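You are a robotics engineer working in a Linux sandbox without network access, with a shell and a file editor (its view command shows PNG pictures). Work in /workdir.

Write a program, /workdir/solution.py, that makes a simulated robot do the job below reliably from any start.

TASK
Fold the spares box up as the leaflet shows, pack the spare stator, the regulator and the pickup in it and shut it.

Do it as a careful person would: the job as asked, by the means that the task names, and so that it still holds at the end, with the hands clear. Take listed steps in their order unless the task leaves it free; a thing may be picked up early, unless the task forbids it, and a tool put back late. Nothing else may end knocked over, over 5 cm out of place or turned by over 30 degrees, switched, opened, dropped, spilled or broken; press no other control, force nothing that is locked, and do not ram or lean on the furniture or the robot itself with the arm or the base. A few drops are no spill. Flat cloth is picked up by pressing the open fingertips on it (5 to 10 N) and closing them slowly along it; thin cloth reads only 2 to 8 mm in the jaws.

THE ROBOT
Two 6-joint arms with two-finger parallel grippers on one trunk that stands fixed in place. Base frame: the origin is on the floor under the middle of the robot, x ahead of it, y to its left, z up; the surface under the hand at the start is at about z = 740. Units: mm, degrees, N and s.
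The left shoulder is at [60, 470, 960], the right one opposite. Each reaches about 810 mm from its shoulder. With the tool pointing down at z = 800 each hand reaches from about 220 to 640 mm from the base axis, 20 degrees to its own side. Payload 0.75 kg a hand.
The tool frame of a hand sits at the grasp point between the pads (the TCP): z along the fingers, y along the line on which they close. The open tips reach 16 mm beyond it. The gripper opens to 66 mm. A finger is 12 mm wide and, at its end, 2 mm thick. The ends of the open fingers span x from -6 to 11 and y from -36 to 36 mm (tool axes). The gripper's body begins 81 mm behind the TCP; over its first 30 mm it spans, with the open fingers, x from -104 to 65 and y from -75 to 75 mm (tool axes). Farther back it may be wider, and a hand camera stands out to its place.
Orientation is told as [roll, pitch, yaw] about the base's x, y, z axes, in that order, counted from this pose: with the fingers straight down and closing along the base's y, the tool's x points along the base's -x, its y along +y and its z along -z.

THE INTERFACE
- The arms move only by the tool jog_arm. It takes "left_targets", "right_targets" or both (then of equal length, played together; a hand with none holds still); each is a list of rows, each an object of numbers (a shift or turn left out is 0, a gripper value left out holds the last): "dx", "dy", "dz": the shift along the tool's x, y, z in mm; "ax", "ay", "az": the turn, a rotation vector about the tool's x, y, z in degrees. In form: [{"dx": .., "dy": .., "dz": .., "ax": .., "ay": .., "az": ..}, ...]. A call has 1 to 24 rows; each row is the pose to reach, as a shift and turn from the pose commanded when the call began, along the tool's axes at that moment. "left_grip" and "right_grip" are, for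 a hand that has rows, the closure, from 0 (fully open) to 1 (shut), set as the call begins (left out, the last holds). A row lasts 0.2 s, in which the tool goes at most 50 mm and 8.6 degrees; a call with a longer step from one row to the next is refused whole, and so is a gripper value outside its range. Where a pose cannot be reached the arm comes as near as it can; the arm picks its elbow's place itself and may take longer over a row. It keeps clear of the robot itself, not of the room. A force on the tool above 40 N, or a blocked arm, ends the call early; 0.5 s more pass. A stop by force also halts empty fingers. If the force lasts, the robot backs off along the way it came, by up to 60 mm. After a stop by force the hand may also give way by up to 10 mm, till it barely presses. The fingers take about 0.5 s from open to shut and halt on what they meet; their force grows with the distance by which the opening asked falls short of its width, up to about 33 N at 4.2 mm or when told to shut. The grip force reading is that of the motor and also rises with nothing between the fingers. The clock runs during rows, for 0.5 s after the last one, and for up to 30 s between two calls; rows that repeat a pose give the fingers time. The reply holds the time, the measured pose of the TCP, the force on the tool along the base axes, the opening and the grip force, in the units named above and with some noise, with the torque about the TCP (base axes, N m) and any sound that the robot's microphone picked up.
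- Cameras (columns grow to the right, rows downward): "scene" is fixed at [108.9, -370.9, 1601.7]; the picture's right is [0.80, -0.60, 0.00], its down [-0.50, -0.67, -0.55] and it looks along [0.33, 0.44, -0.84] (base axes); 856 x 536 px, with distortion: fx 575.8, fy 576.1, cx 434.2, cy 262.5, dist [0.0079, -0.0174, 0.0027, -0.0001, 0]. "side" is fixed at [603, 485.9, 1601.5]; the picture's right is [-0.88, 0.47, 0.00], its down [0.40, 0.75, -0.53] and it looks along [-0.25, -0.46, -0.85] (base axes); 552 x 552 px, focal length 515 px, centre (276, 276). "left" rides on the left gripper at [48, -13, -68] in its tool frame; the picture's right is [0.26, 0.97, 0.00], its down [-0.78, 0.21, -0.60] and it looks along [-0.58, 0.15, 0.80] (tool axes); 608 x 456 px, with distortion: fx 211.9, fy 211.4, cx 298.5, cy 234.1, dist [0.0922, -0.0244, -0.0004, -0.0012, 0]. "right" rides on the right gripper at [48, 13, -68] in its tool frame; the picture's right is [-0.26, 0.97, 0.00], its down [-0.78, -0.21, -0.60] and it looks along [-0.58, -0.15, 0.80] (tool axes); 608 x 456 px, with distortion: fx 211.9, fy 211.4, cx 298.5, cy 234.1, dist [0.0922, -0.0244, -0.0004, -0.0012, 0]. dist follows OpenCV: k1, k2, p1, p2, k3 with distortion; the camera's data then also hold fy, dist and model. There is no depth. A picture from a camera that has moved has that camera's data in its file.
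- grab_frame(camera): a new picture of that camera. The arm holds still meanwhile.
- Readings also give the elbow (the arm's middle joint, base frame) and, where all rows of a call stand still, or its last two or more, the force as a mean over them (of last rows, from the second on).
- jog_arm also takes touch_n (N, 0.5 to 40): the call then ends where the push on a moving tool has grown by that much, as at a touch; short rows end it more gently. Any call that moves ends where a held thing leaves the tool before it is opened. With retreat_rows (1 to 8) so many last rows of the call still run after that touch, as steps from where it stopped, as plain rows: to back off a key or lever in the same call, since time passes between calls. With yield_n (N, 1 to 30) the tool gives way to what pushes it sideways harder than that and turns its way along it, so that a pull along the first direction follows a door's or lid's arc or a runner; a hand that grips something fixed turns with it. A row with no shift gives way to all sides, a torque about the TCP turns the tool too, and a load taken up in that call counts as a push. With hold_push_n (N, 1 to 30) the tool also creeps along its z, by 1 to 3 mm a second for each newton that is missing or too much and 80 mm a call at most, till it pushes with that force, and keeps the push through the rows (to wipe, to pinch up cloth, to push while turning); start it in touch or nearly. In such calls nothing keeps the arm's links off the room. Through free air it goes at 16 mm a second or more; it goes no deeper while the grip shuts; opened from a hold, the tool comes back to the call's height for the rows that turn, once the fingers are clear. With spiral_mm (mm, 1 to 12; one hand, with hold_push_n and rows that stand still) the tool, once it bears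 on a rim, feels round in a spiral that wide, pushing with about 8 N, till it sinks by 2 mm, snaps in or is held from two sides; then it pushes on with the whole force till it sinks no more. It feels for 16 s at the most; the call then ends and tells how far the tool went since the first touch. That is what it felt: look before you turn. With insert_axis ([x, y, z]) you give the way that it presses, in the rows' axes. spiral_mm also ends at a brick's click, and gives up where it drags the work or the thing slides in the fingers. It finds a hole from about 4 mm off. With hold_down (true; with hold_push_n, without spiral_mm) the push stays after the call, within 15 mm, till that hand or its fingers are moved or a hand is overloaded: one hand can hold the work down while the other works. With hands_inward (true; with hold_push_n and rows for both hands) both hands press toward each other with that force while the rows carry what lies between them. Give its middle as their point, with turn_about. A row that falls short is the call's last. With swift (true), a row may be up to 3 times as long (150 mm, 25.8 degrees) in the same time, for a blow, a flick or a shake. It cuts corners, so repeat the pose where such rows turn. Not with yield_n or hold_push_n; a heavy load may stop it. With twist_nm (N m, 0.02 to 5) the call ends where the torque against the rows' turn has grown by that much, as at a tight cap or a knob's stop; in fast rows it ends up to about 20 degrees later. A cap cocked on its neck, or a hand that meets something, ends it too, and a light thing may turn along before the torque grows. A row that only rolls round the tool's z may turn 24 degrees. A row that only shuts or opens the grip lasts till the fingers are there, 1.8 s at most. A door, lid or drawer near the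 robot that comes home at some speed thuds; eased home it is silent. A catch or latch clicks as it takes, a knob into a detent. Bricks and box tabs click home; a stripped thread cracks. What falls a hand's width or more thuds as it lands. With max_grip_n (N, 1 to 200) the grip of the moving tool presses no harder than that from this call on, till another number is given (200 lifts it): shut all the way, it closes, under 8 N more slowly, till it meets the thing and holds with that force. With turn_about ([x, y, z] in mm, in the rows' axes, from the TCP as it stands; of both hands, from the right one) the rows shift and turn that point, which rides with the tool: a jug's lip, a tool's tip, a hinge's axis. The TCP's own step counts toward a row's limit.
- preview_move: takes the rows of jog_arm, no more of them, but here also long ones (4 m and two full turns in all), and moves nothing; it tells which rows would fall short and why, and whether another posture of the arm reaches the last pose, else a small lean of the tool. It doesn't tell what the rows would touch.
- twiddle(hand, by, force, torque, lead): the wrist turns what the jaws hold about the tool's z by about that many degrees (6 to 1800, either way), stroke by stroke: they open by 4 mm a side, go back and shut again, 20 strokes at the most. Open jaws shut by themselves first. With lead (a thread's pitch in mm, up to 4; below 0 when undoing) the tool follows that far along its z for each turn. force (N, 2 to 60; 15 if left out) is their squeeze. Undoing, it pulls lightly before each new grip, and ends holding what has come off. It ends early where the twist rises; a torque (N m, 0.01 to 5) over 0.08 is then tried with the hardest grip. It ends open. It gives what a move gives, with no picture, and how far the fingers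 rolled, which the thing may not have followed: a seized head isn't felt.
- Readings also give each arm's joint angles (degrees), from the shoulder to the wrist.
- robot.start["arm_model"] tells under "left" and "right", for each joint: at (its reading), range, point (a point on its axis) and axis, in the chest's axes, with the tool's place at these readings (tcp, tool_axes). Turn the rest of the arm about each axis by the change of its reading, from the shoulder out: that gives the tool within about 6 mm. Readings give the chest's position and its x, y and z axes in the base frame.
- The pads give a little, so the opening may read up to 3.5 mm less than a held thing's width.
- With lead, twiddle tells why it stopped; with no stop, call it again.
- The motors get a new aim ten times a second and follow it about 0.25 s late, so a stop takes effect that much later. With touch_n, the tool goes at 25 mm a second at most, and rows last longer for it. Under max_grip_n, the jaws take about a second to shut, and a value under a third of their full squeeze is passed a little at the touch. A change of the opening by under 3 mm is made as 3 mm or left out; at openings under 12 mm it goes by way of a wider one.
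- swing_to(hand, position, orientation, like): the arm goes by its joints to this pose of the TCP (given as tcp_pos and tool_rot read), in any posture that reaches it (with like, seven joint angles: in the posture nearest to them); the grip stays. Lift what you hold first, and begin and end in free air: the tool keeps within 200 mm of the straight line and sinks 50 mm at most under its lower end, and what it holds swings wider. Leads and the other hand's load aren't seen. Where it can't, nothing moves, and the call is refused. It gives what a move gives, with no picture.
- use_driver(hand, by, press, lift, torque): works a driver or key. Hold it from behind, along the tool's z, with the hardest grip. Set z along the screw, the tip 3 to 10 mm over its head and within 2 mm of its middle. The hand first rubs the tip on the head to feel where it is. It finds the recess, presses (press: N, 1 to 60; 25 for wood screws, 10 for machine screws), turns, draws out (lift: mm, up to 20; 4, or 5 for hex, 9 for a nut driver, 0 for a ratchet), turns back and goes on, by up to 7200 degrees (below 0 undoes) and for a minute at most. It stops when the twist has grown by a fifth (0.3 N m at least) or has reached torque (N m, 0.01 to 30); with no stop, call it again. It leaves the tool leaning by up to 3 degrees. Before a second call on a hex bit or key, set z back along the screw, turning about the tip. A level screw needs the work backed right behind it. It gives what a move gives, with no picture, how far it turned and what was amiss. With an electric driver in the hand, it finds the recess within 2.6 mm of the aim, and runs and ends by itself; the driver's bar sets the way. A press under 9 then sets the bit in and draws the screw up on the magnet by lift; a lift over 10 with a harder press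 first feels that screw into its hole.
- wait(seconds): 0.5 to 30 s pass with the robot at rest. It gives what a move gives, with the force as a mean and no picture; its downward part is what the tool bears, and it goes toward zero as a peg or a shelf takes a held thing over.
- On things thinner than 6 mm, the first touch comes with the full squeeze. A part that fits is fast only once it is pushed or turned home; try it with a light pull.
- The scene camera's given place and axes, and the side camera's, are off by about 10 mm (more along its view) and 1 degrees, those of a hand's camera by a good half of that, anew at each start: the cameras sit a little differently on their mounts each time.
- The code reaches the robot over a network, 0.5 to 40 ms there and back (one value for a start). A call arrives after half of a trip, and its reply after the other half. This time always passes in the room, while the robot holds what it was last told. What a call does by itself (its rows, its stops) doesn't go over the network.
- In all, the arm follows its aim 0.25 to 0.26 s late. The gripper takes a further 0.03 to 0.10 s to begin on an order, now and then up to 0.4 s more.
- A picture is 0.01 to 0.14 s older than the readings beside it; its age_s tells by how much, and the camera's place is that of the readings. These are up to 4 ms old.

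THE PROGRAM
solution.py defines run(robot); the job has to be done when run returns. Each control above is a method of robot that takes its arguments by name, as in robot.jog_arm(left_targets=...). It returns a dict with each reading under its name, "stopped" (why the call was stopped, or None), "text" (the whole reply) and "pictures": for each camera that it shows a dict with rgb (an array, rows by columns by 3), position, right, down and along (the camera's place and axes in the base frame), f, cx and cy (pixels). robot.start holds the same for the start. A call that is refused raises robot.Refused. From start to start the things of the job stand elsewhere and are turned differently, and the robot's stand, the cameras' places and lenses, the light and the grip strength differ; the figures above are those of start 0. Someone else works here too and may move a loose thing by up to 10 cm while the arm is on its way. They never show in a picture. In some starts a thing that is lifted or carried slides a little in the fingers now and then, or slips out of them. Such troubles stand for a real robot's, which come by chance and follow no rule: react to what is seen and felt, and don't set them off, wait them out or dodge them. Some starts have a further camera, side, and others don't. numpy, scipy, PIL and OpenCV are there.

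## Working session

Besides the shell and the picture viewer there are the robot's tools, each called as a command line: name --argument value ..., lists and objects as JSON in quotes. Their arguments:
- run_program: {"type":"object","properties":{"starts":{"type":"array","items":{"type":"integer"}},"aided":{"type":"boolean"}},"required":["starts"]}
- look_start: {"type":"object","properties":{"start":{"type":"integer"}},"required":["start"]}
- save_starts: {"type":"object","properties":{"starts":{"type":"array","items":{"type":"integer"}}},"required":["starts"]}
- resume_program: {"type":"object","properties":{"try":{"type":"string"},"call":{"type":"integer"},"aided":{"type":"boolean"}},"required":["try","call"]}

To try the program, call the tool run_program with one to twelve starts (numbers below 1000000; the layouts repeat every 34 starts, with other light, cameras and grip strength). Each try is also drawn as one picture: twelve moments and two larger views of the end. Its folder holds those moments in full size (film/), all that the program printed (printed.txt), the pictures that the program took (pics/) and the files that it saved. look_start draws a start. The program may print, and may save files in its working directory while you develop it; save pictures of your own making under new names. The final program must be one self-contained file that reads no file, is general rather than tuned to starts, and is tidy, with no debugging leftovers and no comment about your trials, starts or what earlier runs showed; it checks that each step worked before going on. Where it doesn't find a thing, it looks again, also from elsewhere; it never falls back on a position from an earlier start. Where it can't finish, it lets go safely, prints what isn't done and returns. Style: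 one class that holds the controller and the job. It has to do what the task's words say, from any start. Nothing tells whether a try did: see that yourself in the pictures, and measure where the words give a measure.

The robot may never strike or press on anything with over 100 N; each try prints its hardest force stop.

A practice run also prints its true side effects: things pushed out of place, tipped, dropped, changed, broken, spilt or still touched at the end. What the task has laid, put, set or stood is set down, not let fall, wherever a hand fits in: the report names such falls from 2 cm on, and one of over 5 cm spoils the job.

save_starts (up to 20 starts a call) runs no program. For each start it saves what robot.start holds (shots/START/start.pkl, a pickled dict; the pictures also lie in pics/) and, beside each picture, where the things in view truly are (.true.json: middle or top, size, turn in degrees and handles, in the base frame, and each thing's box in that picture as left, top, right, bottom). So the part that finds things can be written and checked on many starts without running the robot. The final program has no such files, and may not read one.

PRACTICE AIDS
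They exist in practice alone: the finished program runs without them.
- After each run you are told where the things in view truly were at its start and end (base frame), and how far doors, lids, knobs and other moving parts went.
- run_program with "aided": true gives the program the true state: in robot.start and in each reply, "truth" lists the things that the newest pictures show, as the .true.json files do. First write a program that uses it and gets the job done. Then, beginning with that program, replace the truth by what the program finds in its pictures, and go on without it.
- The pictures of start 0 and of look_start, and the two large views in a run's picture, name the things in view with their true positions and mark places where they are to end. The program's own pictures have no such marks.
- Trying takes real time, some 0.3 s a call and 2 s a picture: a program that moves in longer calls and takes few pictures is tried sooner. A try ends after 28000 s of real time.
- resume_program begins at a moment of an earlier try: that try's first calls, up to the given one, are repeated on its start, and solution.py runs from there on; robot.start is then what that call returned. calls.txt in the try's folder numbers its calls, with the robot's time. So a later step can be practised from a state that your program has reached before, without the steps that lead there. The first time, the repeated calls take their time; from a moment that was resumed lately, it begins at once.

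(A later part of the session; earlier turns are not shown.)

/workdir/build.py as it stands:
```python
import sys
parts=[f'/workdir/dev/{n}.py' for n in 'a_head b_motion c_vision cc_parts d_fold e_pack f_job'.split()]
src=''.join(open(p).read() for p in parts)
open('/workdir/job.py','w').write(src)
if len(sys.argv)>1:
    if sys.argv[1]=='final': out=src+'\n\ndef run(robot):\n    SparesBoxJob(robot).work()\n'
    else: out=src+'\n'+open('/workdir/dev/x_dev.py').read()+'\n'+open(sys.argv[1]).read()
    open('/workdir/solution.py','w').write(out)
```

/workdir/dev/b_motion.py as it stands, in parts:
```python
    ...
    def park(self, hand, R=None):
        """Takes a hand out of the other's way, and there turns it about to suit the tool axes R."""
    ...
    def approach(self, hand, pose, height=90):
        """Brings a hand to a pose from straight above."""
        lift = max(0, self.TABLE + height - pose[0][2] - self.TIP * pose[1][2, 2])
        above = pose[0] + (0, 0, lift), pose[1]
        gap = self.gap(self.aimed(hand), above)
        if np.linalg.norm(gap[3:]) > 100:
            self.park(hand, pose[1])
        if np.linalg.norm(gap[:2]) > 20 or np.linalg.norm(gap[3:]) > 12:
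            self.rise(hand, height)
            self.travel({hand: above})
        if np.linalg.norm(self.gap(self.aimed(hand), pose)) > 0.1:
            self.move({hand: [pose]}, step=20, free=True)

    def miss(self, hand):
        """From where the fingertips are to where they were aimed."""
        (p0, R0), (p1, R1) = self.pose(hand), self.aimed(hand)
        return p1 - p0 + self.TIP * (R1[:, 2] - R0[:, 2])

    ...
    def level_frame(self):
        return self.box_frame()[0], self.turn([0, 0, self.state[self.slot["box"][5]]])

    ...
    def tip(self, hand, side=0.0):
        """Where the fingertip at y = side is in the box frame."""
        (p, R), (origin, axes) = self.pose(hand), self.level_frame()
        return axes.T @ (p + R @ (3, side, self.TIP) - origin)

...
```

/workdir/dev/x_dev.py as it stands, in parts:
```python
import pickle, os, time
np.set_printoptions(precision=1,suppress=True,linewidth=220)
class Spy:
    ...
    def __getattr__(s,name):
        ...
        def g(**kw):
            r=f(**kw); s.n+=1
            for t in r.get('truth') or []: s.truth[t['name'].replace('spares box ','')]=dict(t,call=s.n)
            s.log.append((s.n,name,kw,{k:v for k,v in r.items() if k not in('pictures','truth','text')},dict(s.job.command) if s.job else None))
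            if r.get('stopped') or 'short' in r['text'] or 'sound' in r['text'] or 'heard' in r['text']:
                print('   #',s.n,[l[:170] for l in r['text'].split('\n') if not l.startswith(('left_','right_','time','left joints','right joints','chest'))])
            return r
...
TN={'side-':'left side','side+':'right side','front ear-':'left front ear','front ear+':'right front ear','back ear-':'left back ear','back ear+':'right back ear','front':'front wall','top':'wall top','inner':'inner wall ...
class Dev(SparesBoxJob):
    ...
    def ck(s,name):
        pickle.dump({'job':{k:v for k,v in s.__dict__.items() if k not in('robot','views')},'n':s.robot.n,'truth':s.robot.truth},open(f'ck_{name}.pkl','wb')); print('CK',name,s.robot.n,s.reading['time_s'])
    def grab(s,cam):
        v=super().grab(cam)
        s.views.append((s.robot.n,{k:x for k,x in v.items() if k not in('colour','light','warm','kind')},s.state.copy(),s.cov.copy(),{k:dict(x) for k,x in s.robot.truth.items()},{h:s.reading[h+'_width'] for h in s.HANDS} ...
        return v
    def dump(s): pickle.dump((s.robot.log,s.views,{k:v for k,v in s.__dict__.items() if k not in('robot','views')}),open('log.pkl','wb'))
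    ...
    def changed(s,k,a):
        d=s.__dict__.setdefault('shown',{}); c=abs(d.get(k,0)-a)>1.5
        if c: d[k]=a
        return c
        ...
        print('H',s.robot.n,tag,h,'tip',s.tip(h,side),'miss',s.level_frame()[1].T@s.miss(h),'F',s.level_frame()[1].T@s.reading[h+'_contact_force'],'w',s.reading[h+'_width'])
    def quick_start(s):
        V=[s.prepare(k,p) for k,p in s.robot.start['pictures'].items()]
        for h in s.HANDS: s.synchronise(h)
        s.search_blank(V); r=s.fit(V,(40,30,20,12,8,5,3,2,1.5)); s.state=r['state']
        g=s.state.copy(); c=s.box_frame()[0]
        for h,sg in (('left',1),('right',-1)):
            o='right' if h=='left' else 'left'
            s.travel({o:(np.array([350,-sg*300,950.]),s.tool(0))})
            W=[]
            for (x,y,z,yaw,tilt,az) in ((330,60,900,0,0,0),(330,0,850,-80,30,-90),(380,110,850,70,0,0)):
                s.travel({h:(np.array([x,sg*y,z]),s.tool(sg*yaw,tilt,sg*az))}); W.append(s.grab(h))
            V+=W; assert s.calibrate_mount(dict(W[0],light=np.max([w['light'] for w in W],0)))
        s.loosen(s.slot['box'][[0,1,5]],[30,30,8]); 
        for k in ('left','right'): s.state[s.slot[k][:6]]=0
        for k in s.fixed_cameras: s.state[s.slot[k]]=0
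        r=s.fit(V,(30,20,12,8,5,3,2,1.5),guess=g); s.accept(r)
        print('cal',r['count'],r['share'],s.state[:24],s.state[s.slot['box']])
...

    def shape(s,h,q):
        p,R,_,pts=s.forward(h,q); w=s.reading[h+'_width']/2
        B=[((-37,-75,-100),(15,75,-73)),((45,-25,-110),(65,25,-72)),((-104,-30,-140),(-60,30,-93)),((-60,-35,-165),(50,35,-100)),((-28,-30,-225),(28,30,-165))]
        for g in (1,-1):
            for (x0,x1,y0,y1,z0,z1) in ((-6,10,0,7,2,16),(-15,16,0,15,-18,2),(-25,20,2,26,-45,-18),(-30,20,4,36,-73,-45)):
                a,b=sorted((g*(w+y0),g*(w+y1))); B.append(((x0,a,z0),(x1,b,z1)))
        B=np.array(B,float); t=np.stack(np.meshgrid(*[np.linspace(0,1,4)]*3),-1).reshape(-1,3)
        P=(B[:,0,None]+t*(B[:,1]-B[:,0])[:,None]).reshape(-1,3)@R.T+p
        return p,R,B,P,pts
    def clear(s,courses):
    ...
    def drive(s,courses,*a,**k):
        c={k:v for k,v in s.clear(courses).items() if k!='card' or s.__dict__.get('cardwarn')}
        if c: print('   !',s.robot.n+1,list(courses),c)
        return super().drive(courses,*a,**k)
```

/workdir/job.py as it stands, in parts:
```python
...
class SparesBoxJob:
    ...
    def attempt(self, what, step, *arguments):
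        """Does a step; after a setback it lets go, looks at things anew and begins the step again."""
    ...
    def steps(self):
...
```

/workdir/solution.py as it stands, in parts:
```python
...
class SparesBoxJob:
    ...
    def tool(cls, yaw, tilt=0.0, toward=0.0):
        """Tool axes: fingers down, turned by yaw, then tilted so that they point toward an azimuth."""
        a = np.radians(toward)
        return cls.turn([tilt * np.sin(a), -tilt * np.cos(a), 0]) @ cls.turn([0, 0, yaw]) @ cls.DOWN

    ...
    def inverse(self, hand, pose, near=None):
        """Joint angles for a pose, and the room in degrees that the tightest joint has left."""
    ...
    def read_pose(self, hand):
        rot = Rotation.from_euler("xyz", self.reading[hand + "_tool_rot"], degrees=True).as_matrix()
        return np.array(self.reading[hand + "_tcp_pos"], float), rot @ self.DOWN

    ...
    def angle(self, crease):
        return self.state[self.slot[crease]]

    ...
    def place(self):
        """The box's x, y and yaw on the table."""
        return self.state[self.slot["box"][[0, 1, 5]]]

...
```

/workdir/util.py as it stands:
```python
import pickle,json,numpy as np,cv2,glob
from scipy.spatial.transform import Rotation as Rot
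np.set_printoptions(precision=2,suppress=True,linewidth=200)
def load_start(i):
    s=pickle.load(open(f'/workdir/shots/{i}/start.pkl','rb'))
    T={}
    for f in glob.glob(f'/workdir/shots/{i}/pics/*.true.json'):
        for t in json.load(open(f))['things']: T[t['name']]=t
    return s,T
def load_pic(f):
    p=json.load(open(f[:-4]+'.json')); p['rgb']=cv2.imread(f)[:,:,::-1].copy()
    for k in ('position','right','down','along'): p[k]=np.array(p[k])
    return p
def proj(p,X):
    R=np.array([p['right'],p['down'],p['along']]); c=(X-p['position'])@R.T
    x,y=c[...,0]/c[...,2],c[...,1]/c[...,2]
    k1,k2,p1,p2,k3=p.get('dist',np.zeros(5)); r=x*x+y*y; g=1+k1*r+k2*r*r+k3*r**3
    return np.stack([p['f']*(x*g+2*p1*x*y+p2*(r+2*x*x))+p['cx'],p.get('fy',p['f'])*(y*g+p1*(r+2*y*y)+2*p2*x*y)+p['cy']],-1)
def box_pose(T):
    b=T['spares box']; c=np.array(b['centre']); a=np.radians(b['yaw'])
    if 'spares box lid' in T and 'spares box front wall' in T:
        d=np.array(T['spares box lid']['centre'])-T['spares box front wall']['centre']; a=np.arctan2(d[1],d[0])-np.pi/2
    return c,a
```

```bash
cd /workdir; sed -i 's/if np.linalg.norm(gap\[:2\]) > 20 or/if np.linalg.norm(gap[:2]) > 30 or/' dev/b_motion.py; python3 - <<'E'
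p='/workdir/dev/x_dev.py'; s=open(p).read()
a=s.index('    def quick_start'); b=s.index('    def shape(')
s=s[:a]+'''    def log(s,*a):
        with open('trace.txt','a') as f: print(s.robot.n,*a,file=f)
    def where(s):
        f=sys._getframe(2); o=[]
        while f and len(o)<2:
            if f.f_code.co_name not in('move','drive','grip','send','travel','look','measure','<lambda>'): o.append(f'{f.f_code.co_name}:{f.f_lineno}')
            f=f.f_back
        return '<'.join(o)
    def tru(s,ks):
        t=s.robot.truth; return ' '.join(f"{k}={s.angle(k):.0f}/{t[TN[k]]['now']:.0f}" if TN[k] in t else f"{k}={s.angle(k):.0f}" for k in ks)
    def fit(s,*a,**k):
        r=super().fit(*a,**k); s.last=(int(r['count']),round(r['share'],2)); return r
    def measure(s,views,creases,shifted):
        ok=super().measure(views,creases,shifted); b=s.robot.truth.get('spares box',{})
        s.log('L',s.where(),'' if ok else 'FAILED',len(views),*s.last,s.place(),b.get('centre',[0,0])[:2],b.get('yaw'),s.tru(creases))
        return ok
    def move(s,paths,*a,**k):
        super().move(paths,*a,**k); w=s.where()
        if w.split(':')[0] in('rise','approach'): return
        A=s.level_frame()[1].T
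        for h in paths: s.log('  ',w,h[0],'tip',s.tip(h),'miss',A@s.miss(h),'F',(A@s.reading[h+'_contact_force']).round(),'w',s.reading[h+'_width'])
        if w.split(':')[0] in FILM:
            for c in CAMS: s.grab(c)
            t=s.robot.truth; b=t.get('spares box',{})
            s.log('     T',b.get('centre'),b.get('yaw'),b.get('tilt'),' '.join(f"{k}={t[v]['now']:.0f}" for k,v in TN.items() if v in t and s.changed(k,t[v]['now'])))
    def part_truth(s,k,m):
        c=s.robot.truth.get({'stator':'spare stator'}.get(k,k))
        if not c: return f'{k} {m[0]:.2f} {np.array(m[1:])}'
        p=max(s.PARTS[k]['period'],2)
        return f"{k} {m[0]:.2f} {np.array(m[1:3]).round()} err {m[1]-c['centre'][0]:.0f},{m[2]-c['centre'][1]:.0f},{(m[3]-c['yaw']+p/2)%p-p/2:.0f} tilt {c['tilt']}"
    def spot_parts(s,views):
        r=super().spot_parts(views); s.log('S',' | '.join(s.part_truth(k,m) for k,m in r.items())); return r
    def match_part(s,view,part,spot,reach):
        m=super().match_part(view,part,spot,reach)
        if reach==40: s.log('P',s.part_truth(part,m))
        return m
    def map_table(s,v):
        super().map_table(v); s.log('edge',s.edge,'vacant',len(s.vacant),s.vacant.min(0),s.vacant.max(0))
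    def calibrate_mount(s,v):
        r=super().calibrate_mount(v); s.log('mount',r,s.state[s.slot[v['camera']][6:]]); return r
    def let_go(s):
        s.log('LETGO',sys.exc_info()[1]); s.failures=s.__dict__.get('failures',0)+1
        if s.failures>PATIENCE: raise SystemError('enough')
        super().let_go()
    def go(s,first=0,last=99):
        try:
            for k,step in enumerate(s.steps()):
                if first<=k<=last:
                    s.ck(str(k)); s.log('=====',k,step[0],step[2:],s.reading['time_s'],time.strftime('%M:%S')); s.attempt(*step)
            s.ck('end'); print('DONE',s.robot.n)
        except (s.Unfinished,SystemError) as e: print('GAVE UP',k,e,s.robot.n)
        finally: s.dump()

'''+s[b:]
s=s.replace("import pickle, os, time","import pickle, os, time, sys, builtins\nFILM=(); CAMS=('scene',); PATIENCE=4\ndef print(*a,**k):\n    builtins.print(*a,**k)\n    if 'file' not in k: builtins.print('>>',*a,file=open('trace.txt','a'))")
s=s.replace("; print('CK',name,s.robot.n,s.reading['time_s'])","")
s=s.replace("print('   !',s.robot.n+1,list(courses),c)","s.log('   !',s.where(),list(courses),c)")
s=s.replace("print('   #',s.n,[l[:170]","s.job.log('   #',[l[:170]")
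s=s.replace("""        s.views.append((s.robot.n,{k:x for k,x in v.items() if k not in('colour','light','warm','kind')},s.state.copy(),s.cov.copy(),{k:dict(x) for k,x in s.robot.truth.items()},{h:s.reading[h+'_width'] for h in s.HANDS}))""",
"""        w={k:x for k,x in v.items() if k not in('colour','light','warm','kind')}; w['rgb']=cv2.imencode('.png',w['rgb'])[1]
        s.views.append((s.robot.n,w,s.state.copy(),s.cov.copy(),{k:dict(x) for k,x in s.robot.truth.items()},{h:s.reading[h+'_width'] for h in s.HANDS}))""")
open(p,'w').write(s)
E
cat > dev/g0.py <<'E'
def run(robot):
    Dev(robot).go()
E
python3 build.py dev/g0.py; python3 -c "import solution"; df -h /workdir | tail -1; du -sh runs; cat > t21.py <<'E'
from util import *
import solution as S
class R: Refused=Exception
for i in range(34):
    s,T=load_start(i); r=R(); r.start=s; j=S.Dev(r); o={}
    def drive(courses,**k):
        for kk,v in j.clear(courses).items(): o[kk]=min(v,o.get(kk,99))
        for h,c in courses.items():
            j.aim[h]=c[-1]; a=np.array(j.reading[h+'_joint angles'],float); a[j.JOINTS]=c[-1]; j.reading[h+'_joint angles']=a
    j.drive=drive
    for h in sorted(j.HANDS,key=lambda h:-abs(j.read_pose(h)[0][1])): j.park(h)
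    print(i,s['left_tcp_pos'],s['right_tcp_pos'],o) if o else 0
for x, ys in ((370, (-350, -240, -130, -25)), (430, (-80, -185, -295, -405, -510)),(310, (-460, -320, -180, -40, 30))):
    print([round(j.inverse('right',(np.array([x,y,970.]),j.tool(90)))[1]) for y in ys])
print(j.inverse('right',(np.array([350,-130,990.]),j.tool(90)))[1],j.inverse('left',(np.array([350,90,990.]),j.tool(0)))[1])
E
python3 t21.py
```

```text
/dev/vda        252G  3.4G   78G   5% /
1.8G	runs
[54, 52, 45, 8]
[10, 43, 50, 52, 52]
[52, 55, 52, 29, 0]
43.09559902236407 33.776929823497255
```

```bash
cd /workdir; sed -i 's/-180, -40, 30)/-180, -40, 15)/' dev/e_pack.py; python3 build.py dev/g0.py
```

```text
(no output)
```

run_program --starts '[5,0,17]' --aided true

```text
start 5: the program ran to its end; ended at 725 s after 504 calls; force stops 4, the hardest at 46 N; side effects: kit box is still touched; kit box inner is still touched; picture: runs/046_start5/film.png
truly, at the start (base frame, mm): spares box middle [319.0, 71.0, 741.0], turned 8.0 degrees; spare stator middle [540.0, -284.0, 753.0], turned 108.0 degrees; spares box inside top [318.0, 73.0, 743.0], turned 8.0 degrees; regulator middle [420.0, -217.0, 751.0], turned -24.0 degrees; pickup middle [379.0, -342.0, 750.0], turned 74.0 degrees; spares box inner wall middle [340.0, -87.0, 741.0], turned to -0.0 degrees (shut 90.0, open 0.0); spares box front wall middle [332.0, -31.0, 741.0], turned to -0.0 degrees (shut 90.0, open 0.0); spares box wall top middle [336.0, -59.0, 741.0], turned to -0.0 degrees (shut 90.0, open 0.0); spares box left front ear middle [211.0, -47.0, 741.0], turned to -0.0 degrees (shut 90.0, open 0.0); spares box left side middle [198.0, 55.0, 741.0], turned to -0.0 degrees (shut 90.0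, open 0.0); spares box back wall middle [305.0, 172.0, 741.0], turned to -0.0 degrees (shut 90.0, open 0.0); spares box right front ear middle [453.0, -15.0, 741.0], turned to -0.0 degrees (shut 90.0, open 0.0); spares box right side middle [440.0, 87.0, 741.0], turned to 0.0 degrees (shut 90.0, open 0.0); spares box left back ear middle [184.0, 156.0, 741.0], turned to 0.0 degrees (shut 90.0, open 0.0); spares box right back ear middle [426.0, 188.0, 741.0], turned to 0.0 degrees (shut 90.0, open 0.0); spares box lid middle [292.0, 268.0, 741.0], turned to 0.0 degrees (shut 90.0, open 0.0)
truly, at the end (base frame, mm): spares box middle [386.0, 26.0, 741.0], turned 4.0 degrees; spare stator middle [540.0, -284.0, 753.0], turned 108.0 degrees; spares box inside top [386.0, 28.0, 743.0], turned 4.0 degrees; regulator middle [327.0, -252.0, 751.0], turned -24.0 degrees; pickup middle [379.0, -342.0, 750.0], turned 74.0 degrees; spares box inner wall middle [390.0, -33.0, 792.0], turned to 70.6 degrees (shut 90.0, open 0.0); spares box wall top middle [392.0, -59.0, 794.0], turned to 43.5 degrees (shut 90.0, open 0.0); spares box back wall middle [379.0, 128.0, 742.0], turned to 0.1 degrees (shut 90.0, open 0.0); spares box front wall middle [391.0, -56.0, 767.0], turned to 78.3 degrees (shut 90.0, open 0.0); spares box left back ear middle [314.0, 95.0, 766.0], turned to 88.6 degrees (shut 90.0, open 0.0); spares box right back ear middle [450.0, 104.0, 768.0], turned to 88.3 degrees (shut 90.0, open 0.0); spares box left front ear middle [321.0, -38.0, 766.0], turned to 116.7 degrees (shut 90.0, open 0.0); spares box right front ear middle [459.0, -41.0, 769.0], turned to 93.6 degrees (shut 90.0, open 0.0); spares box left side middle [291.0, 20.0, 767.0], turned to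 92.0 degrees (shut 90.0, open 0.0); spares box right side middle [484.0, 32.0, 767.0], turned to 86.9 degrees (shut 90.0, open 0.0); spares box lid middle [373.0, 225.0, 742.0], turned to -0.1 degrees (shut 90.0, open 0.0)
truly, parts that move: spares box inner wall turns from 90 (shut) to 0 (open) degrees: -0 at the start, -0 to 121.7 on the way, 70.6 at the end; spares box front wall turns from 90 (shut) to 0 (open) degrees: -0 at the start, -2.7 to 92.6 on the way, 78.3 at the end; spares box wall top turns from 90 (shut) to 0 (open) degrees: -0 at the start, -0.6 to 60.3 on the way, 43.5 at the end; spares box left front ear turns from 90 (shut) to 0 (open) degrees: -0 at the start, -44.2 to 164 on the way, 116.7 at the end; spares box left side turns from 90 (shut) to 0 (open) degrees: -0 at the start, -0 to 151.6 on the way, 92 at the end; spares box back wall turns from 90 (shut) to 0 (open) degrees: -0 at the start, -2.8 to 0.7 on the way, 0.1 at the end; spares box right front ear turns from 90 (shut) to 0 (open) degrees: -0 at the start, -41.1 to 163.2 on the way, 93.6 at the end; spares box right side turns from 90 (shut) to 0 (open) degrees: 0 at the start, 0 to 150.8 on the way, 86.9 at the end
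Trying to roll the front wall over and lock it: the tabs haven't clicked.
Trying to roll the front wall over and lock it: stopped in row 4 (right hand): the force on the tool passed its limit at 46 N (the readings are from after the stop); the commanded pose is now the measured one.
Trying to roll the front wall over and lock it: stopped in row 3 (right hand): the force on the tool passed its limit at 44 N (the readings are from after the stop); the commanded pose is now the measured one.
Trying to roll the front wall over and lock it: stopped in row 4 (right hand): the force on the tool passed its limit at 43 N (the readings are from after the stop); the commanded pose is now the measured one.
Trying to roll the front wall over and lock it: stopped in row 4 (right hand): the force on the tool passed its limit at 46 N (the readings are from after the stop); the commanded pose is now the measured one.
GAVE UP 11 roll the front wall over and lock it 504

start 0: the program ran to its end; ended at 139 s after 98 calls; force stops 0; side effects: none; picture: runs/046_start0/film.png
truly, at the start (base frame, mm): spares box middle [370.0, 78.0, 741.0], turned 12.0 degrees; spare stator middle [426.0, -232.0, 753.0], turned 127.0 degrees; spares box inside top [370.0, 80.0, 743.0], turned 12.0 degrees; regulator middle [302.0, -238.0, 751.0], turned -168.0 degrees; pickup middle [546.0, -205.0, 750.0], turned -178.0 degrees; spares box left side middle [251.0, 53.0, 741.0], turned to 0.0 degrees (shut 90.0, open 0.0); spares box left back ear middle [230.0, 152.0, 741.0], turned to 0.0 degrees (shut 90.0, open 0.0); spares box inner wall middle [404.0, -78.0, 741.0], turned to -0.0 degrees (shut 90.0, open 0.0); spares box left front ear middle [273.0, -47.0, 741.0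], turned to -0.0 degrees (shut 90.0, open 0.0); spares box back wall middle [349.0, 178.0, 741.0], turned to -0.0 degrees (shut 90.0, open 0.0); spares box front wall middle [392.0, -22.0, 741.0], turned to -0.0 degrees (shut 90.0, open 0.0); spares box wall top middle [398.0, -50.0, 741.0], turned to -0.0 degrees (shut 90.0, open 0.0); spares box left lid wing middle [219.0, 253.0, 741.0], turned to 0.0 degrees (shut 90.0, open 0.0); spares box right side middle [490.0, 104.0, 741.0], turned to 0.0 degrees (shut 90.0, open 0.0); spares box lid middle [329.0, 273.0, 741.0], turned to 0.0 degrees (shut 90.0, open 0.0); spares box right back ear middle [468.0, 204.0, 741.0], turned to 0.0 degrees (shut 90.0, open 0.0)
truly, at the end (base frame, mm): spares box middle [370.0, 78.0, 741.0], turned 12.0 degrees; spare stator middle [426.0, -232.0, 753.0], turned 127.0 degrees; spares box inside top [370.0, 80.0, 743.0], turned 12.0 degrees; regulator middle [302.0, -238.0, 751.0], turned -168.0 degrees; pickup middle [580.0, -263.0, 750.0], turned 177.0 degrees; spares box lid middle [329.0, 273.0, 741.0], turned to 0.0 degrees (shut 90.0, open 0.0); spares box lid flap middle [309.0, 364.0, 741.0], turned to 0.0 degrees (shut 90.0, open 0.0); spares box right lid wing middle [437.0, 300.0, 741.0], turned to 0.0 degrees (shut 90.0, open 0.0); spares box back wall middle [349.0, 178.0, 741.0], turned to -0.0 degrees (shut 90.0, open 0.0); spares box left lid wing middle [219.0, 253.0, 741.0], turned to 0.0 degrees (shut 90.0, open 0.0); spares box right back ear middle [468.0, 204.0, 741.0], turned to 0.0 degrees (shut 90.0, open 0.0); spares box left back ear middle [230.0, 152.0, 741.0], turned to 0.0 degrees (shut 90.0, open 0.0); spares box inner wall middle [404.0, -78.0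, 741.0], turned to -0.0 degrees (shut 90.0, open 0.0); spares box right side middle [490.0, 104.0, 741.0], turned to 0.0 degrees (shut 90.0, open 0.0); spares box wall top middle [398.0, -50.0, 741.0], turned to -0.0 degrees (shut 90.0, open 0.0); spares box left front ear middle [273.0, -47.0, 741.0], turned to -0.0 degrees (shut 90.0, open 0.0)
truly, parts that move: spares box left side turns from 90 (shut) to 0 (open) degrees: 0 at the start, 0 to 0 on the way, 0 at the end; spares box left back ear turns from 90 (shut) to 0 (open) degrees: 0 at the start, 0 to 0 on the way, 0 at the end; spares box inner wall turns from 90 (shut) to 0 (open) degrees: -0 at the start, -0 to -0 on the way, -0 at the end; spares box left front ear turns from 90 (shut) to 0 (open) degrees: -0 at the start, -0 to -0 on the way, -0 at the end; spares box back wall turns from 90 (shut) to 0 (open) degrees: -0 at the start, -0 to -0 on the way, -0 at the end; spares box front wall turns from 90 (shut) to 0 (open) degrees: -0 at the start, -0 to -0 on the way, -0 at the end; spares box wall top turns from 90 (shut) to 0 (open) degrees: -0 at the start, -0 to -0 on the way, -0 at the end; spares box left lid wing turns from 90 (shut) to 0 (open) degrees: 0 at the start, 0 to 0 on the way, 0 at the end
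Trying to move the stator out of the way: the stator is out of reach.
Trying to move the stator out of the way: the stator is out of reach.
Trying to move the stator out of the way: the stator is out of reach.
Trying to move the stator out of the way: the stator is out of reach.
Trying to move the stator out of the way: the stator is out of reach.
GAVE UP 4 move the stator out of the way 98

start 17: the program ran to its end; ended at 773 s after 545 calls; force stops 5, the hardest at 47 N; side effects: kit box is still touched; kit box inner is still touched; picture: runs/046_start17/film.png
truly, at the start (base frame, mm): spares box middle [483.0, 232.0, 741.0], turned 6.0 degrees; spare stator middle [539.0, -62.0, 753.0], turned 159.0 degrees; spares box inside top [483.0, 234.0, 743.0], turned 6.0 degrees; regulator middle [327.0, -107.0, 751.0], turned 111.0 degrees; pickup middle [362.0, -26.0, 750.0], turned -175.0 degrees; spares box left front ear middle [373.0, 117.0, 741.0], turned to -0.0 degrees (shut 90.0, open 0.0); spares box inner wall middle [501.0, 74.0, 741.0], turned to -0.0 degrees (shut 90.0, open 0.0); spares box left side middle [362.0, 219.0, 741.0], turned to 0.0 degrees (shut 90.0, open 0.0); spares box wall top middle [498.0, 102.0, 741.0], turned to -0.0 degrees (shut 90.0, open 0.0); spares box front wall middle [494.0, 131.0, 741.0], turned to -0.0 degrees (shut 90.0, open 0.0); spares box left back ear middle [351.0, 320.0, 741.0], turned to 0.0 degrees (shut 90.0, open 0.0); spares box back wall middle [472.0, 334.0, 741.0], turned to -0.0 degrees (shut 90.0, open 0.0); spares box left lid wing middle [351.0, 421.0, 741.0], turned to 0.0 degrees (shut 90.0, open 0.0); spares box right front ear middle [616.0, 144.0, 741.0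], turned to -0.0 degrees (shut 90.0, open 0.0); spares box lid middle [462.0, 430.0, 741.0], turned to 0.0 degrees (shut 90.0, open 0.0); spares box right side middle [605.0, 246.0, 741.0], turned to 0.0 degrees (shut 90.0, open 0.0)
truly, at the end (base frame, mm): spares box middle [393.0, 10.0, 741.0], turned 2.0 degrees; spare stator middle [540.0, -267.0, 753.0], turned 158.0 degrees; spares box inside top [393.0, 11.0, 743.0], turned 2.0 degrees; regulator middle [324.0, -260.0, 751.0], turned 111.0 degrees; pickup middle [431.0, -264.0, 750.0], turned -174.0 degrees; spares box inner wall middle [395.0, -41.0, 789.0], turned to 71.3 degrees (shut 90.0, open 0.0); spares box wall top middle [396.0, -67.0, 795.0], turned to 42.3 degrees (shut 90.0, open 0.0); spares box back wall middle [390.0, 112.0, 742.0], turned to 0.1 degrees (shut 90.0, open 0.0); spares box front wall middle [396.0, -68.0, 767.0], turned to 87.4 degrees (shut 90.0, open 0.0); spares box left back ear middle [324.0, 81.0, 766.0], turned to 88.7 degrees (shut 90.0, open 0.0); spares box right back ear middle [461.0, 86.0, 770.0], turned to 89.3 degrees (shut 90.0, open 0.0); spares box left front ear middle [327.0, -54.0, 766.0], turned to 112.6 degrees (shut 90.0, open 0.0); spares box right front ear middle [465.0, -62.0, 770.0], turned to 89.2 degrees (shut 90.0, open 0.0); spares box left side middle [298.0, 7.0, 767.0], turned to 92.0 degrees (shut 90.0, open 0.0); spares box right side middle [492.0, 13.0, 767.0], turned to 84.4 degrees (shut 90.0, open 0.0); spares box lid middle [387.0, 209.0, 742.0], turned to -0.1 degrees (shut 90.0, open 0.0)
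truly, parts that move: spares box left front ear turns from 90 (shut) to 0 (open) degrees: -0 at the start, -48.8 to 162.3 on the way, 112.6 at the end; spares box inner wall turns from 90 (shut) to 0 (open) degrees: -0 at the start, -0 to 119.2 on the way, 71.3 at the end; spares box left side turns from 90 (shut) to 0 (open) degrees: 0 at the start, 0 to 152.7 on the way, 92 at the end; spares box wall top turns from 90 (shut) to 0 (open) degrees: -0 at the start, -0.7 to 60.3 on the way, 42.3 at the end; spares box front wall turns from 90 (shut) to 0 (open) degrees: -0 at the start, -4 to 92.6 on the way, 87.4 at the end; spares box left back ear turns from 90 (shut) to 0 (open) degrees: 0 at the start, -48.7 to 164.3 on the way, 88.7 at the end; spares box back wall turns from 90 (shut) to 0 (open) degrees: -0 at the start, -3 to 1.1 on the way, 0.1 at the end; spares box left lid wing turns from 90 (shut) to 0 (open) degrees: 0 at the start, 0 to 0.6 on the way, 0.5 at the end
Trying to turn the ears in: stopped in row 2 (left hand): the force on the tool passed its limit at 40 N (the readings are from after the stop); the commanded pose is now the measured one.
Trying to roll the front wall over and lock it: stopped in row 1 (right hand): the force on the tool passed its limit at 40 N (the readings are from after the stop); the commanded pose is now the measured one.
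Trying to roll the front wall over and lock it: stopped in row 4 (right hand): the force on the tool passed its limit at 43 N (the readings are from after the stop); the commanded pose is now the measured one.
Trying to roll the front wall over and lock it: stopped in row 4 (right hand): the force on the tool passed its limit at 43 N (the readings are from after the stop); the commanded pose is now the measured one.
Trying to roll the front wall over and lock it: stopped in row 4 (right hand): the force on the tool passed its limit at 47 N (the readings are from after the stop); the commanded pose is now the measured one.
GAVE UP 11 enough 545
```

```bash
cd /workdir; cat > tr.sh <<'E'
#!/bin/bash
# tr.sh RUN [step] : without step only the looks and warnings
f=$(ls -d runs/$1*|tail -1)/trace.txt
if [ -z "$2" ]; then grep -vE '^[0-9]+    [a-z_]+:' $f; else awk -v k=$2 '$2=="====="{p=($3==k)} p' $f; fi | sed -E 's/<(attempt|go):[0-9]+//; s/ +/ /g; s/\[ /[/g; s/\.0\b//g; s/\. / /g; s/\.\]/]/g' | cut -c1-${W:-170}
E
chmod +x tr.sh; ./tr.sh 046_start5 | head -90
```

```text
0 ===== 0 find the blank () 0 26:34
16 mount True [-3.4 -3.2 -0.6 0.2 -0 -0.3]
25 mount True [1.4 -10 -1.4 0.1 0 0.1]
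30 L calibrate:1331 4 613 0.77 [322 69.3 7.1] [319, 71] 8 
30 ===== 1 find the parts () 43.8 27:09
39 S stator 0.89 [543 -290] err 3,-6,0 tilt 0 | regulator 0.80 [428 -225] err 8,-8,-2 tilt 0 | pickup 0.51 [178 -81] err -201,261,14 tilt 0
49 S stator 0.90 [541 -290] err 1,-6,0 tilt 0 | regulator 0.80 [428 -225] err 8,-8,-2 tilt 0 | pickup 0.92 [380 -347] err 1,-5,0 tilt 0
50 edge 204 vacant 182 [300 -410] [600 -250]
50 ===== 2 move the pickup out of the way ('pickup',) 83.8 27:30
50 ===== 3 move the stator out of the way ('stator',) 83.8 27:30
50 ===== 4 move the regulator out of the way ('regulator',) 83.8 27:30
54 P regulator 0.79 [421 -220] err 1,-3,0 tilt 0
65 ===== 5 raise the far side ('+',) 102.9 27:40
73 L hold:881<fold_side:1360 2 264 0.65 [321.9 69.5 7.1] [319, 71] 8 
84 L shift:1025<fold_side:1361 4 686 0.68 [333 47.4 2 ] [330, 49] 2 
91 L hold:881<fold_side:1362 2 327 0.65 [333.1 47.7 2 ] [329, 49] 2 
103 L start_flap:924<fold_flap:1344 2 255 0.86 [333.7 49.1 2 ] [330, 51] 2 
114 L fold_flap:1345<fold_side:1365 4 629 0.67 [333.7 49.5 2.2] [330, 51] 3 side+=15/15
118 ! raise_flap:968<fold_flap:1347 ['left'] {'hands': 5}
119 ! raise_flap:970<fold_flap:1347 ['left'] {'hands': 8}
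120 ! raise_flap:977<fold_flap:1347 ['left'] {'hands': 8}
121 ! raise_flap:977<fold_flap:1347 ['left'] {'hands': 8}
122 ! raise_flap:977<fold_flap:1347 ['left'] {'hands': 8}
123 ! raise_flap:979<fold_flap:1347 ['left'] {'hands': 8}
130 L fold_flap:1349<fold_side:1365 4 632 0.64 [333.7 49.7 2.3] [330, 51] 3 side+=84/83 front ear+=-22/-23 back ear+=-24/-23
130 ===== 6 raise the near side ('-',) 186.5 28:37
137 L hold:881<fold_side:1362 2 290 0.57 [333.8 49.4 2.3] [330, 51] 3 
150 L shift:1025<fold_side:1363 4 697 0.78 [392.9 34.6 4.4] [389, 37] 5 
152 ! approach:316<start_flap:922 ['left'] {'plat': 9}
156 L start_flap:924<fold_flap:1344 2 209 0.95 [388.8 32.9 4.3] [385, 33] 5 
156 ! touch_down:856<start_flap:925 ['left'] {'plat': 2}
157 ! touch_down:859<start_flap:925 ['left'] {'plat': 1}
158 ! start_flap:928<fold_flap:1344 ['left'] {'plat': 2}
159 ! start_flap:932<fold_flap:1344 ['left'] {'plat': 5}
160 ! start_flap:935<fold_flap:1344 ['left'] {'plat': 5}
162 ! start_flap:937<fold_flap:1344 ['left'] {'plat': 7}
167 L fold_flap:1345<fold_side:1365 4 768 0.81 [396.9 27.2 1.4] [393, 29] 2 side-=6/5
168 ! approach:316<raise_flap:963 ['left'] {'plat': 3}
170 ! settle:337<raise_flap:965 ['left'] {'plat': 3}
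171 ! raise_flap:966<fold_flap:1347 ['left'] {'plat': 5}
182 L fold_flap:1349<fold_side:1365 4 691 0.74 [395.9 22.7 1.2] [392, 25] 2 side-=80/80 front ear-=-22/-22 back ear-=-22/-22
182 ===== 7 turn the ears in ('back ear-',) 248.7 29:27
189 L hold:881<turn_in:1370 2 415 0.73 [394.2 21.2 1.1] [390, 23] 2 
198 L fold_ear:1003<turn_in:1376 2 211 0.73 [394.1 21.2 1 ] [390, 23] 2 back ear-=-22/-22 side-=81/80
209 L turn_in:1377 4 779 0.72 [394 21.7 1.2] [390, 23] 2 back ear-=88/89 side-=81/80
209 ===== 8 turn the ears in ('back ear+',) 291.5 29:57
218 L shift:1025<turn_in:1371 4 729 0.72 [343.3 12.9 -3.9] [340, 14] -3 
227 L shift:1025<turn_in:1371 4 694 0.69 [346.9 16.8 -4.9] [343, 18] -4 
234 L fold_ear:1003<turn_in:1376 2 173 0.52 [346.8 15.9 -5 ] [343, 17] -4 back ear+=-22/-23 side+=81/81
249 L turn_in:1377 4 633 0.68 [348.6 13.3 -5.9] [345, 15] -5 back ear+=92/89 side+=84/83
249 ===== 9 turn the ears in ('front ear+',) 344.6 30:43
258 L hold:881<turn_in:1370 2 383 0.72 [347.7 12 -6 ] [345, 13] -5 
270 L shift:1025<turn_in:1371 4 895 0.79 [327.1 18 -4.3] [324, 19] -4 
277 L shift:1025<turn_in:1371 4 909 0.78 [326.6 18.9 -4.3] [323, 20] -4 
283 L fold_ear:1003<turn_in:1376 2 225 0.82 [326.9 17.7 -4.1] [323, 20] -4 front ear+=-23/-23 side+=83/83
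295 L turn_in:1377 4 634 0.68 [326.8 18.9 -4.2] [324, 20] -4 front ear+=87/86 side+=83/84
295 ===== 10 turn the ears in ('front ear-',) 407.5 31:38
304 L shift:1025<turn_in:1371 4 736 0.78 [387.3 21.2 3.5] [384, 23] 4 
310 L fold_ear:1003<turn_in:1376 2 167 0.72 [384.6 23.7 3.4] [382, 25] 4 front ear-=-23/-22 side-=80/79
321 L turn_in:1377 4 718 0.73 [382.5 23.5 2.9] [379, 25] 4 front ear-=75/86 side-=81/80
321 ===== 11 roll the front wall over and lock it () 448.6 32:16
328 L hold:881<fold_front:1387 2 282 0.69 [381.4 25.2 2.9] [378, 27] 4 
337 L start_flap:924<fold_front:1392 2 75 0.49 [383 23.2 3.4] [380, 26] 4 
351 L fold_front:1393 4 562 0.67 [384 24.1 3.2] [380, 26] 4 front=19/15 top=-0/11
368 ! lock_front:1078<fold_front:1398 ['right'] {'hands': 2}
369 ! lock_front:1078<fold_front:1398 ['right'] {'hands': 9}
370 ! lock_front:1078<fold_front:1398 ['right'] {'hands': 2}
371 ! lock_front:1078<fold_front:1398 ['right'] {'hands': 10}
372 ! lock_front:1078<fold_front:1398 ['right'] {'hands': 2}
373 ! lock_front:1078<fold_front:1398 ['right'] {'hands': 10}
374 ! lock_front:1078<fold_front:1398 ['right'] {'hands': 2}
376 ! lock_front:1078<fold_front:1398 ['right'] {'hands': -2}
377 ! lock_front:1078<fold_front:1398 ['right'] {'hands': 5}
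378 ! lock_front:1078<fold_front:1398 ['right'] {'hands': -2}
379 ! lock_front:1078<fold_front:1398 ['right'] {'hands': 5}
380 ! lock_front:1078<fold_front:1398 ['right'] {'hands': -2}
381 ! lock_front:1079<fold_front:1398 ['right'] {'hands': 4}
>> Trying to roll the front wall over and lock it: the tabs haven't clicked.
384 LETGO None
395 L relocate:848 4 536 0.65 [384.6 27.4 3.1] [381, 29] 4 front=83/52 top=10/34 inner=-2/71
395 L relocate:848 4 537 0.66 [384.7 27.4 3.1] [381, 29] 4 front=78/52 top=18/34 inner=-2/71
400 L hold:881<fold_front:1387 2 199 0.56 [384.5 27.4 2.9] [381, 29] 4 
414 # ['stops so far: 1, the hardest at 46 N', 'stopped in row 4 (right hand): the force on the tool passed its limit at 46 N (the readings are from after the stop); the 
>> Trying to roll the front wall over and lock it: stopped in row 4 (right hand): the force on the tool passed its limit at 46 N (the readings are from after the stop); t
414 LETGO None
425 L relocate:848 4 540 0.66 [386.9 25.6 3 ] [383, 27] 4 front=75/52 top=24/34 inner=-2/71
425 L relocate:848 4 541 0.67 [386.9 25.6 3 ] [383, 27] 4 front=76/52 top=24/34 inner=-2/71
430 L hold:881<fold_front:1387 2 207 0.58 [386.8 25.7 2.9] [383, 27] 4 
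444 # ['stops so far: 2, the hardest at 46 N', 'stopped in row 3 (right hand): the force on the tool passed its limit at 44 N (the readings are from after the stop); the 
>> Trying to roll the front wall over and lock it: stopped in row 3 (right hand): the force on the tool passed its limit at 44 N (the readings are from after the stop); t
```

```bash
cd /workdir; ./tr.sh 046_start5 11 | grep -v '!' | sed -n 12,42p; echo; ./tr.sh 046_start17 | grep -v ' ! ' | head -75; ./tr.sh 046_start0 | head -12
```

```text
344 start_flap:932<fold_front:1392 r tip [-1.7 -149.7 4.2] miss [1.7 -0.9 -0.9] F [-4 -18 5] w 66.1
346 start_flap:935<fold_front:1392 r tip [-11.1 -92.2 88.3] miss [11 -9 6.6] F [-2 -5 1] w 65.9
347 start_flap:937<fold_front:1392 r tip [3.4 -153 102 ] miss [-3.5 -2.6 -4 ] F [3 4 -2] w 65.9
351 L fold_front:1393 4 562 0.67 [384 24.1 3.2] [380, 26] 4 front=19/15 top=-0/11
352 bear:869<fold_front:1396 l tip [-1.9 46.1 3.8] miss [0 0.3 -0.1] F [-3 -1 16] w 0
356 roll_front:1058<fold_front:1397 r tip [-1.9 -191.4 18.6] miss [1.9 0.3 2 ] F [-2 -3 2] w 0
357 roll_front:1059<fold_front:1397 r tip [-2.8 -174.7 21.4] miss [2.8 -0.5 -0.8] F [-5 -8 3] w 0
358 roll_front:1062<fold_front:1397 r tip [-2.5 -76.2 83.3] miss [2.5 -2.9 -1.3] F [-2 -4 2] w 0
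359 roll_front:1064<fold_front:1397 r tip [-1.3 -88.8 72.2] miss [1.3 -5.6 -3 ] F [0 -1 2] w 39.8
360 roll_front:1068<fold_front:1397 r tip [-5.7 -69.4 66.6] miss [5.7 -5.4 0.1] F [-3 -7 5] w 39.8
361 roll_front:1068<fold_front:1397 r tip [-5.8 -61.7 56.3] miss [5.8 -3.2 0.6] F [-4 -4 8] w 40.3
362 roll_front:1068<fold_front:1397 r tip [-5.1 -60.8 48.5] miss [5.1 -1.6 -7 ] F [-6 -8 20] w 40.2
363 roll_front:1068<fold_front:1397 r tip [-4.3 -61.3 45.6] miss [4.3 -7.5 -19.5] F [-10 -6 32] w 41.4
364 roll_front:1070<fold_front:1397 r tip [-0.7 -58.6 52.1] miss [0.7 -13.4 -36.2] F [-13 -12 31] w 38.2
366 lock_front:1078<fold_front:1398 r tip [3.3 -70.6 33.5] miss [-3.4 0.6 -15.6] F [-2 -5 12] w 9.4
367 lock_front:1078<fold_front:1398 r tip [3.3 -69.7 33.5] miss [-3.3 -0.3 -15.5] F [-2 -4 10] w 11.4
368 lock_front:1078<fold_front:1398 r tip [3.4 -71 32.2] miss [-3.4 1.1 -14.2] F [-8 -10 19] w 8.3
369 lock_front:1078<fold_front:1398 r tip [3.8 -71.8 31.5] miss [-3.9 1.8 -13.5] F [-7 -11 17] w 8.6
370 lock_front:1078<fold_front:1398 r tip [3.7 -70.4 30.7] miss [-3.8 0.4 -12.7] F [1 -0 8] w 9.4
371 lock_front:1078<fold_front:1398 r tip [3.8 -71.4 29.7] miss [-3.9 1.4 -11.7] F [-7 -11 15] w 8.6
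372 lock_front:1078<fold_front:1398 r tip [3.6 -70.6 29 ] miss [-3.7 0.6 -11 ] F [2 1 6] w 9.4
373 lock_front:1078<fold_front:1398 r tip [3.8 -71.8 27.9] miss [-3.8 1.8 -9.9] F [-6 -8 11] w 8.6
374 lock_front:1078<fold_front:1398 r tip [3.8 -70.6 27.1] miss [-3.9 0.6 -9.2] F [3 4 3] w 9.6
375 lock_front:1078<fold_front:1398 r tip [3.7 -71.6 26.1] miss [-3.7 1.6 -8.1] F [-4 -8 9] w 8.6
376 lock_front:1078<fold_front:1398 r tip [4.1 -69.5 25.6] miss [-4.1 -0.5 -7.7] F [3 3 2] w 12.3
377 lock_front:1078<fold_front:1398 r tip [3.9 -71.8 23.8] miss [-4 1.9 -5.9] F [-2 -6 7] w 9
378 lock_front:1078<fold_front:1398 r tip [4.1 -69.4 23.4] miss [-4.2 -0.6 -5.4] F [4 3 -1] w 12.5
379 lock_front:1078<fold_front:1398 r tip [3.2 -72.3 22 ] miss [-3.2 2.3 -4 ] F [-3 -6 5] w 9.1
380 lock_front:1078<fold_front:1398 r tip [3.4 -69.8 21.8] miss [-3.5 -0.2 -3.8] F [7 8 -3] w 12.6
381 lock_front:1078<fold_front:1398 r tip [1.8 -73 20.1] miss [-1.9 3.1 -2.1] F [-5 -7 6] w 9.1
382 lock_front:1079<fold_front:1398 r tip [2 -72.6 19.9] miss [-2.1 1.6 -1.9] F [3 3 -1] w 8.2

0 ===== 0 find the blank () 0 26:33
16 mount True [-0.6 3.4 2.4 -0.1 0 0.2]
25 mount True [8.8 -2.7 -8.6 0.1 0 -0 ]
30 L calibrate:1331 4 829 0.94 [479.6 234.2 6.5] [483, 232] 6 
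30 ===== 1 find the parts () 41.8 27:07
39 S stator 0.90 [538 -61] err -1,1,-1 tilt 0 | regulator 0.00 [0 0] err -327,107,-111 tilt 0 | pickup 0.00 [0 0] err -362,26,-5 tilt 0
49 S stator 0.91 [538 -61] err -1,1,-1 tilt 0 | regulator 0.00 [540 -81] err 213,26,-111 tilt 0 | pickup 0.68 [581 -512] err 219,-486,27 tilt 0
59 S stator 0.91 [538 -61] err -1,1,-1 tilt 0 | regulator 0.83 [326 -108] err -1,-1,-1 tilt 0 | pickup 0.95 [361 -25] err -1,1,1 tilt 0
60 edge 234 vacant 79 [300 -270] [580 -250]
60 ===== 2 move the regulator out of the way ('regulator',) 96.5 27:39
64 P regulator 0.83 [324 -108] err -3,-1,-1 tilt 0
75 ===== 3 move the stator out of the way ('stator',) 117 27:49
82 P stator 0.80 [540 -62] err 1,0,-1 tilt 0
94 ===== 4 move the pickup out of the way ('pickup',) 149.8 28:04
100 P pickup 0.94 [359 -24] err -3,2,1 tilt 0
109 ===== 5 raise the far side ('+',) 177.3 28:16
117 L hold:881<fold_side:1360 2 449 0.91 [479.1 234.5 6.5] [483, 232] 6 
129 L shift:1025<fold_side:1361 4 619 0.84 [336 50 -3.8] [340, 50] -4 
138 L hold:881<fold_side:1362 2 376 0.88 [336.1 50.6 -3.7] [340, 50] -4 
149 L start_flap:924<fold_flap:1344 2 246 0.86 [337.6 47.8 -3.4] [341, 46] -4 
162 L fold_flap:1345<fold_side:1365 4 520 0.65 [335.1 46.1 -2.9] [339, 45] -3 side+=16/16
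180 L fold_flap:1349<fold_side:1365 4 648 0.68 [335.3 45 -2.8] [339, 44] -3 side+=82/83 front ear+=-25/-24 back ear+=-23/-24
180 ===== 6 raise the near side ('-',) 275.9 29:24
187 L hold:881<fold_side:1362 2 372 0.82 [335.8 43.3 -2.7] [339, 42] -3 
200 L shift:1025<fold_side:1363 4 693 0.82 [399 31.8 0.9] [402, 30] 0 
206 L start_flap:924<fold_flap:1344 2 196 0.94 [395.9 31.4 0.9] [399, 27] 0 
217 L fold_flap:1345<fold_side:1365 4 626 0.77 [402.7 24.8 -0.8] [405, 23] -1 side-=18/14
233 L fold_flap:1349<fold_side:1365 4 669 0.7 [402.7 20.9 -1.2] [405, 19] -2 side-=83/82 front ear-=-23/-24 back ear-=-24/-24
233 ===== 7 turn the ears in ('back ear-',) 339.4 30:17
240 L hold:881<turn_in:1370 2 441 0.82 [401.4 19.6 -1.2] [404, 18] -2 
250 L shift:1025<turn_in:1371 4 727 0.76 [401.3 19.7 -1.3] [404, 18] -2 
257 L shift:1025<turn_in:1371 4 663 0.66 [400.7 19.1 -1.1] [404, 17] -2 
263 L fold_ear:1003<turn_in:1376 2 188 0.65 [400.6 18.8 -1.4] [403, 17] -2 back ear-=-24/-24 side-=83/82
274 L turn_in:1377 4 803 0.78 [398.9 18.8 -0.8] [402, 17] -1 back ear-=91/89 side-=83/82
274 ===== 8 turn the ears in ('back ear+',) 390.9 31:05
283 L shift:1025<turn_in:1371 4 656 0.73 [352.1 15.9 -5.3] [355, 14] -6 
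291 L shift:1025<turn_in:1371 4 688 0.75 [350.2 14.1 -5.4] [353, 13] -6 
298 L shift:1025<turn_in:1371 4 629 0.73 [350.1 14.1 -5.4] [353, 13] -6 
305 L shift:1025<turn_in:1371 4 619 0.71 [350.1 14.1 -5.4] [353, 13] -6 
311 L fold_ear:1003<turn_in:1376 2 146 0.5 [350.3 14.1 -5.4] [353, 13] -6 back ear+=-23/-24 side+=81/81
323 L turn_in:1377 4 620 0.69 [351.3 13 -6 ] [354, 11] -6 back ear+=88/90 side+=83/83
323 ===== 9 turn the ears in ('front ear+',) 446.2 32:07
332 L hold:881<turn_in:1370 2 413 0.73 [351.4 12.7 -6 ] [354, 11] -6 
344 L shift:1025<turn_in:1371 4 708 0.73 [330.4 16.8 -4 ] [333, 15] -4 
350 L fold_ear:1003<turn_in:1376 2 200 0.7 [331 16.1 -3.9] [333, 15] -4 front ear+=-24/-24 side+=83/83
361 L turn_in:1377 4 641 0.73 [332.1 16.6 -3.6] [335, 15] -4 front ear+=87/86 side+=84/84
361 ===== 10 turn the ears in ('front ear-',) 504.3 32:52
365 # ['stops so far: 1, the hardest at 40 N', 'stopped in row 2 (left hand): the force on the tool passed its limit at 40 N (the readings are from after the stop); the c
>> Trying to turn the ears in: stopped in row 2 (left hand): the force on the tool passed its limit at 40 N (the readings are from after the stop); the commanded pose is 
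365 LETGO None
374 L relocate:848 4 821 0.77 [379.1 15.2 1.8] [382, 13] 1 front ear-=-24/-24 side-=84/82
374 L relocate:848 4 818 0.77 [379.1 15.2 1.8] [382, 13] 1 front ear-=-24/-24 side-=84/82
379 L hold:881<turn_in:1370 2 393 0.75 [379.2 15.2 1.8] [382, 13] 1 
392 L shift:1025<turn_in:1371 4 699 0.77 [383.1 17 2.1] [386, 15] 2 
398 L fold_ear:1003<turn_in:1376 2 145 0.68 [382.8 18.1 2 ] [386, 15] 2 front ear-=-25/-24 side-=83/82
409 L turn_in:1377 4 688 0.72 [380.9 17.8 1.6] [384, 16] 1 front ear-=86/86 side-=84/83
409 ===== 11 roll the front wall over and lock it () 567.9 33:46
416 L hold:881<fold_front:1387 2 305 0.82 [380.7 18.3 1.6] [383, 16] 1 
426 L start_flap:924<fold_front:1392 2 80 0.51 [383.9 14.1 1.8] [387, 12] 1 
437 L fold_front:1393 4 565 0.66 [384.8 14.8 1.7] [387, 13] 1 front=20/16 top=1/8
451 # ['stops so far: 2, the hardest at 40 N', 'stopped in row 1 (right hand): the force on the tool passed its limit at 40 N (the readings are from after the stop); the 
>> Trying to roll the front wall over and lock it: stopped in row 1 (right hand): the force on the tool passed its limit at 40 N (the readings are from after the stop); t
451 LETGO None
463 L relocate:848 4 595 0.7 [387.4 16.4 2.5] [390, 14] 2 front=89/52 top=-1/29 inner=-0/60
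463 L relocate:848 4 595 0.7 [387.4 16.4 2.5] [390, 14] 2 front=89/52 top=-0/29 inner=-0/60
468 L hold:881<fold_front:1387 2 273 0.76 [387.3 16.2 2.5] [390, 14] 2 
483 # ['stops so far: 3, the hardest at 43 N', 'stopped in row 4 (right hand): the force on the tool passed its limit at 43 N (the readings are from after the stop); the 
>> Trying to roll the front wall over and lock it: stopped in row 4 (right hand): the force on the tool passed its limit at 43 N (the readings are from after the stop); t
483 LETGO None
494 L relocate:848 4 603 0.74 [389.5 14.2 2.3] [392, 12] 2 front=88/52 top=3/29 inner=-0/60
494 L relocate:848 4 603 0.72 [389.5 14.2 2.4] [392, 12] 2 front=90/52 top=-1/29 inner=-1/60
499 L hold:881<fold_front:1387 2 276 0.76 [389.4 14 2.3] [392, 12] 2 
514 # ['stops so far: 4, the hardest at 43 N', 'stopped in row 4 (right hand): the force on the tool passed its limit at 43 N (the readings are from after the stop); the 
>> Trying to roll the front wall over and lock it: stopped in row 4 (right hand): the force on the tool passed its limit at 43 N (the readings are from after the stop); t
514 LETGO None
0 ===== 0 find the blank () 0 26:33
16 mount True [-2.8 -1.6 6.1 -0 0 0.1]
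25 mount True [-1.2 -1.5 3.8 -0.1 0 0.2]
30 L calibrate:1331 4 709 0.91 [367.6 77.1 12 ] [370, 78] 12 
30 ===== 1 find the parts () 41.9 27:08
39 S stator 0.00 [0 0] err -426,232,-1 tilt 0 | regulator 0.55 [434 -236] err 132,2,178 tilt 0 | pickup 0.97 [544 -207] err -2,-2,-2 tilt 0
49 S stator 0.65 [166 -46] err -260,186,-1 tilt 0 | regulator 0.65 [431 -247] err 129,-9,-78 tilt 0 | pickup 0.97 [544 -207] err -2,-2,-2 tilt 0
50 edge 202 vacant 408 [300 -410] [600 -250]
50 ===== 2 move the regulator out of the way ('regulator',) 86.2 27:35
50 ===== 3 move the pickup out of the way ('pickup',) 86.2 27:35
56 P pickup 0.95 [545 -204] err -1,1,-4 tilt 0
66 ===== 4 move the stator out of the way ('stator',) 111.9 27:47
```

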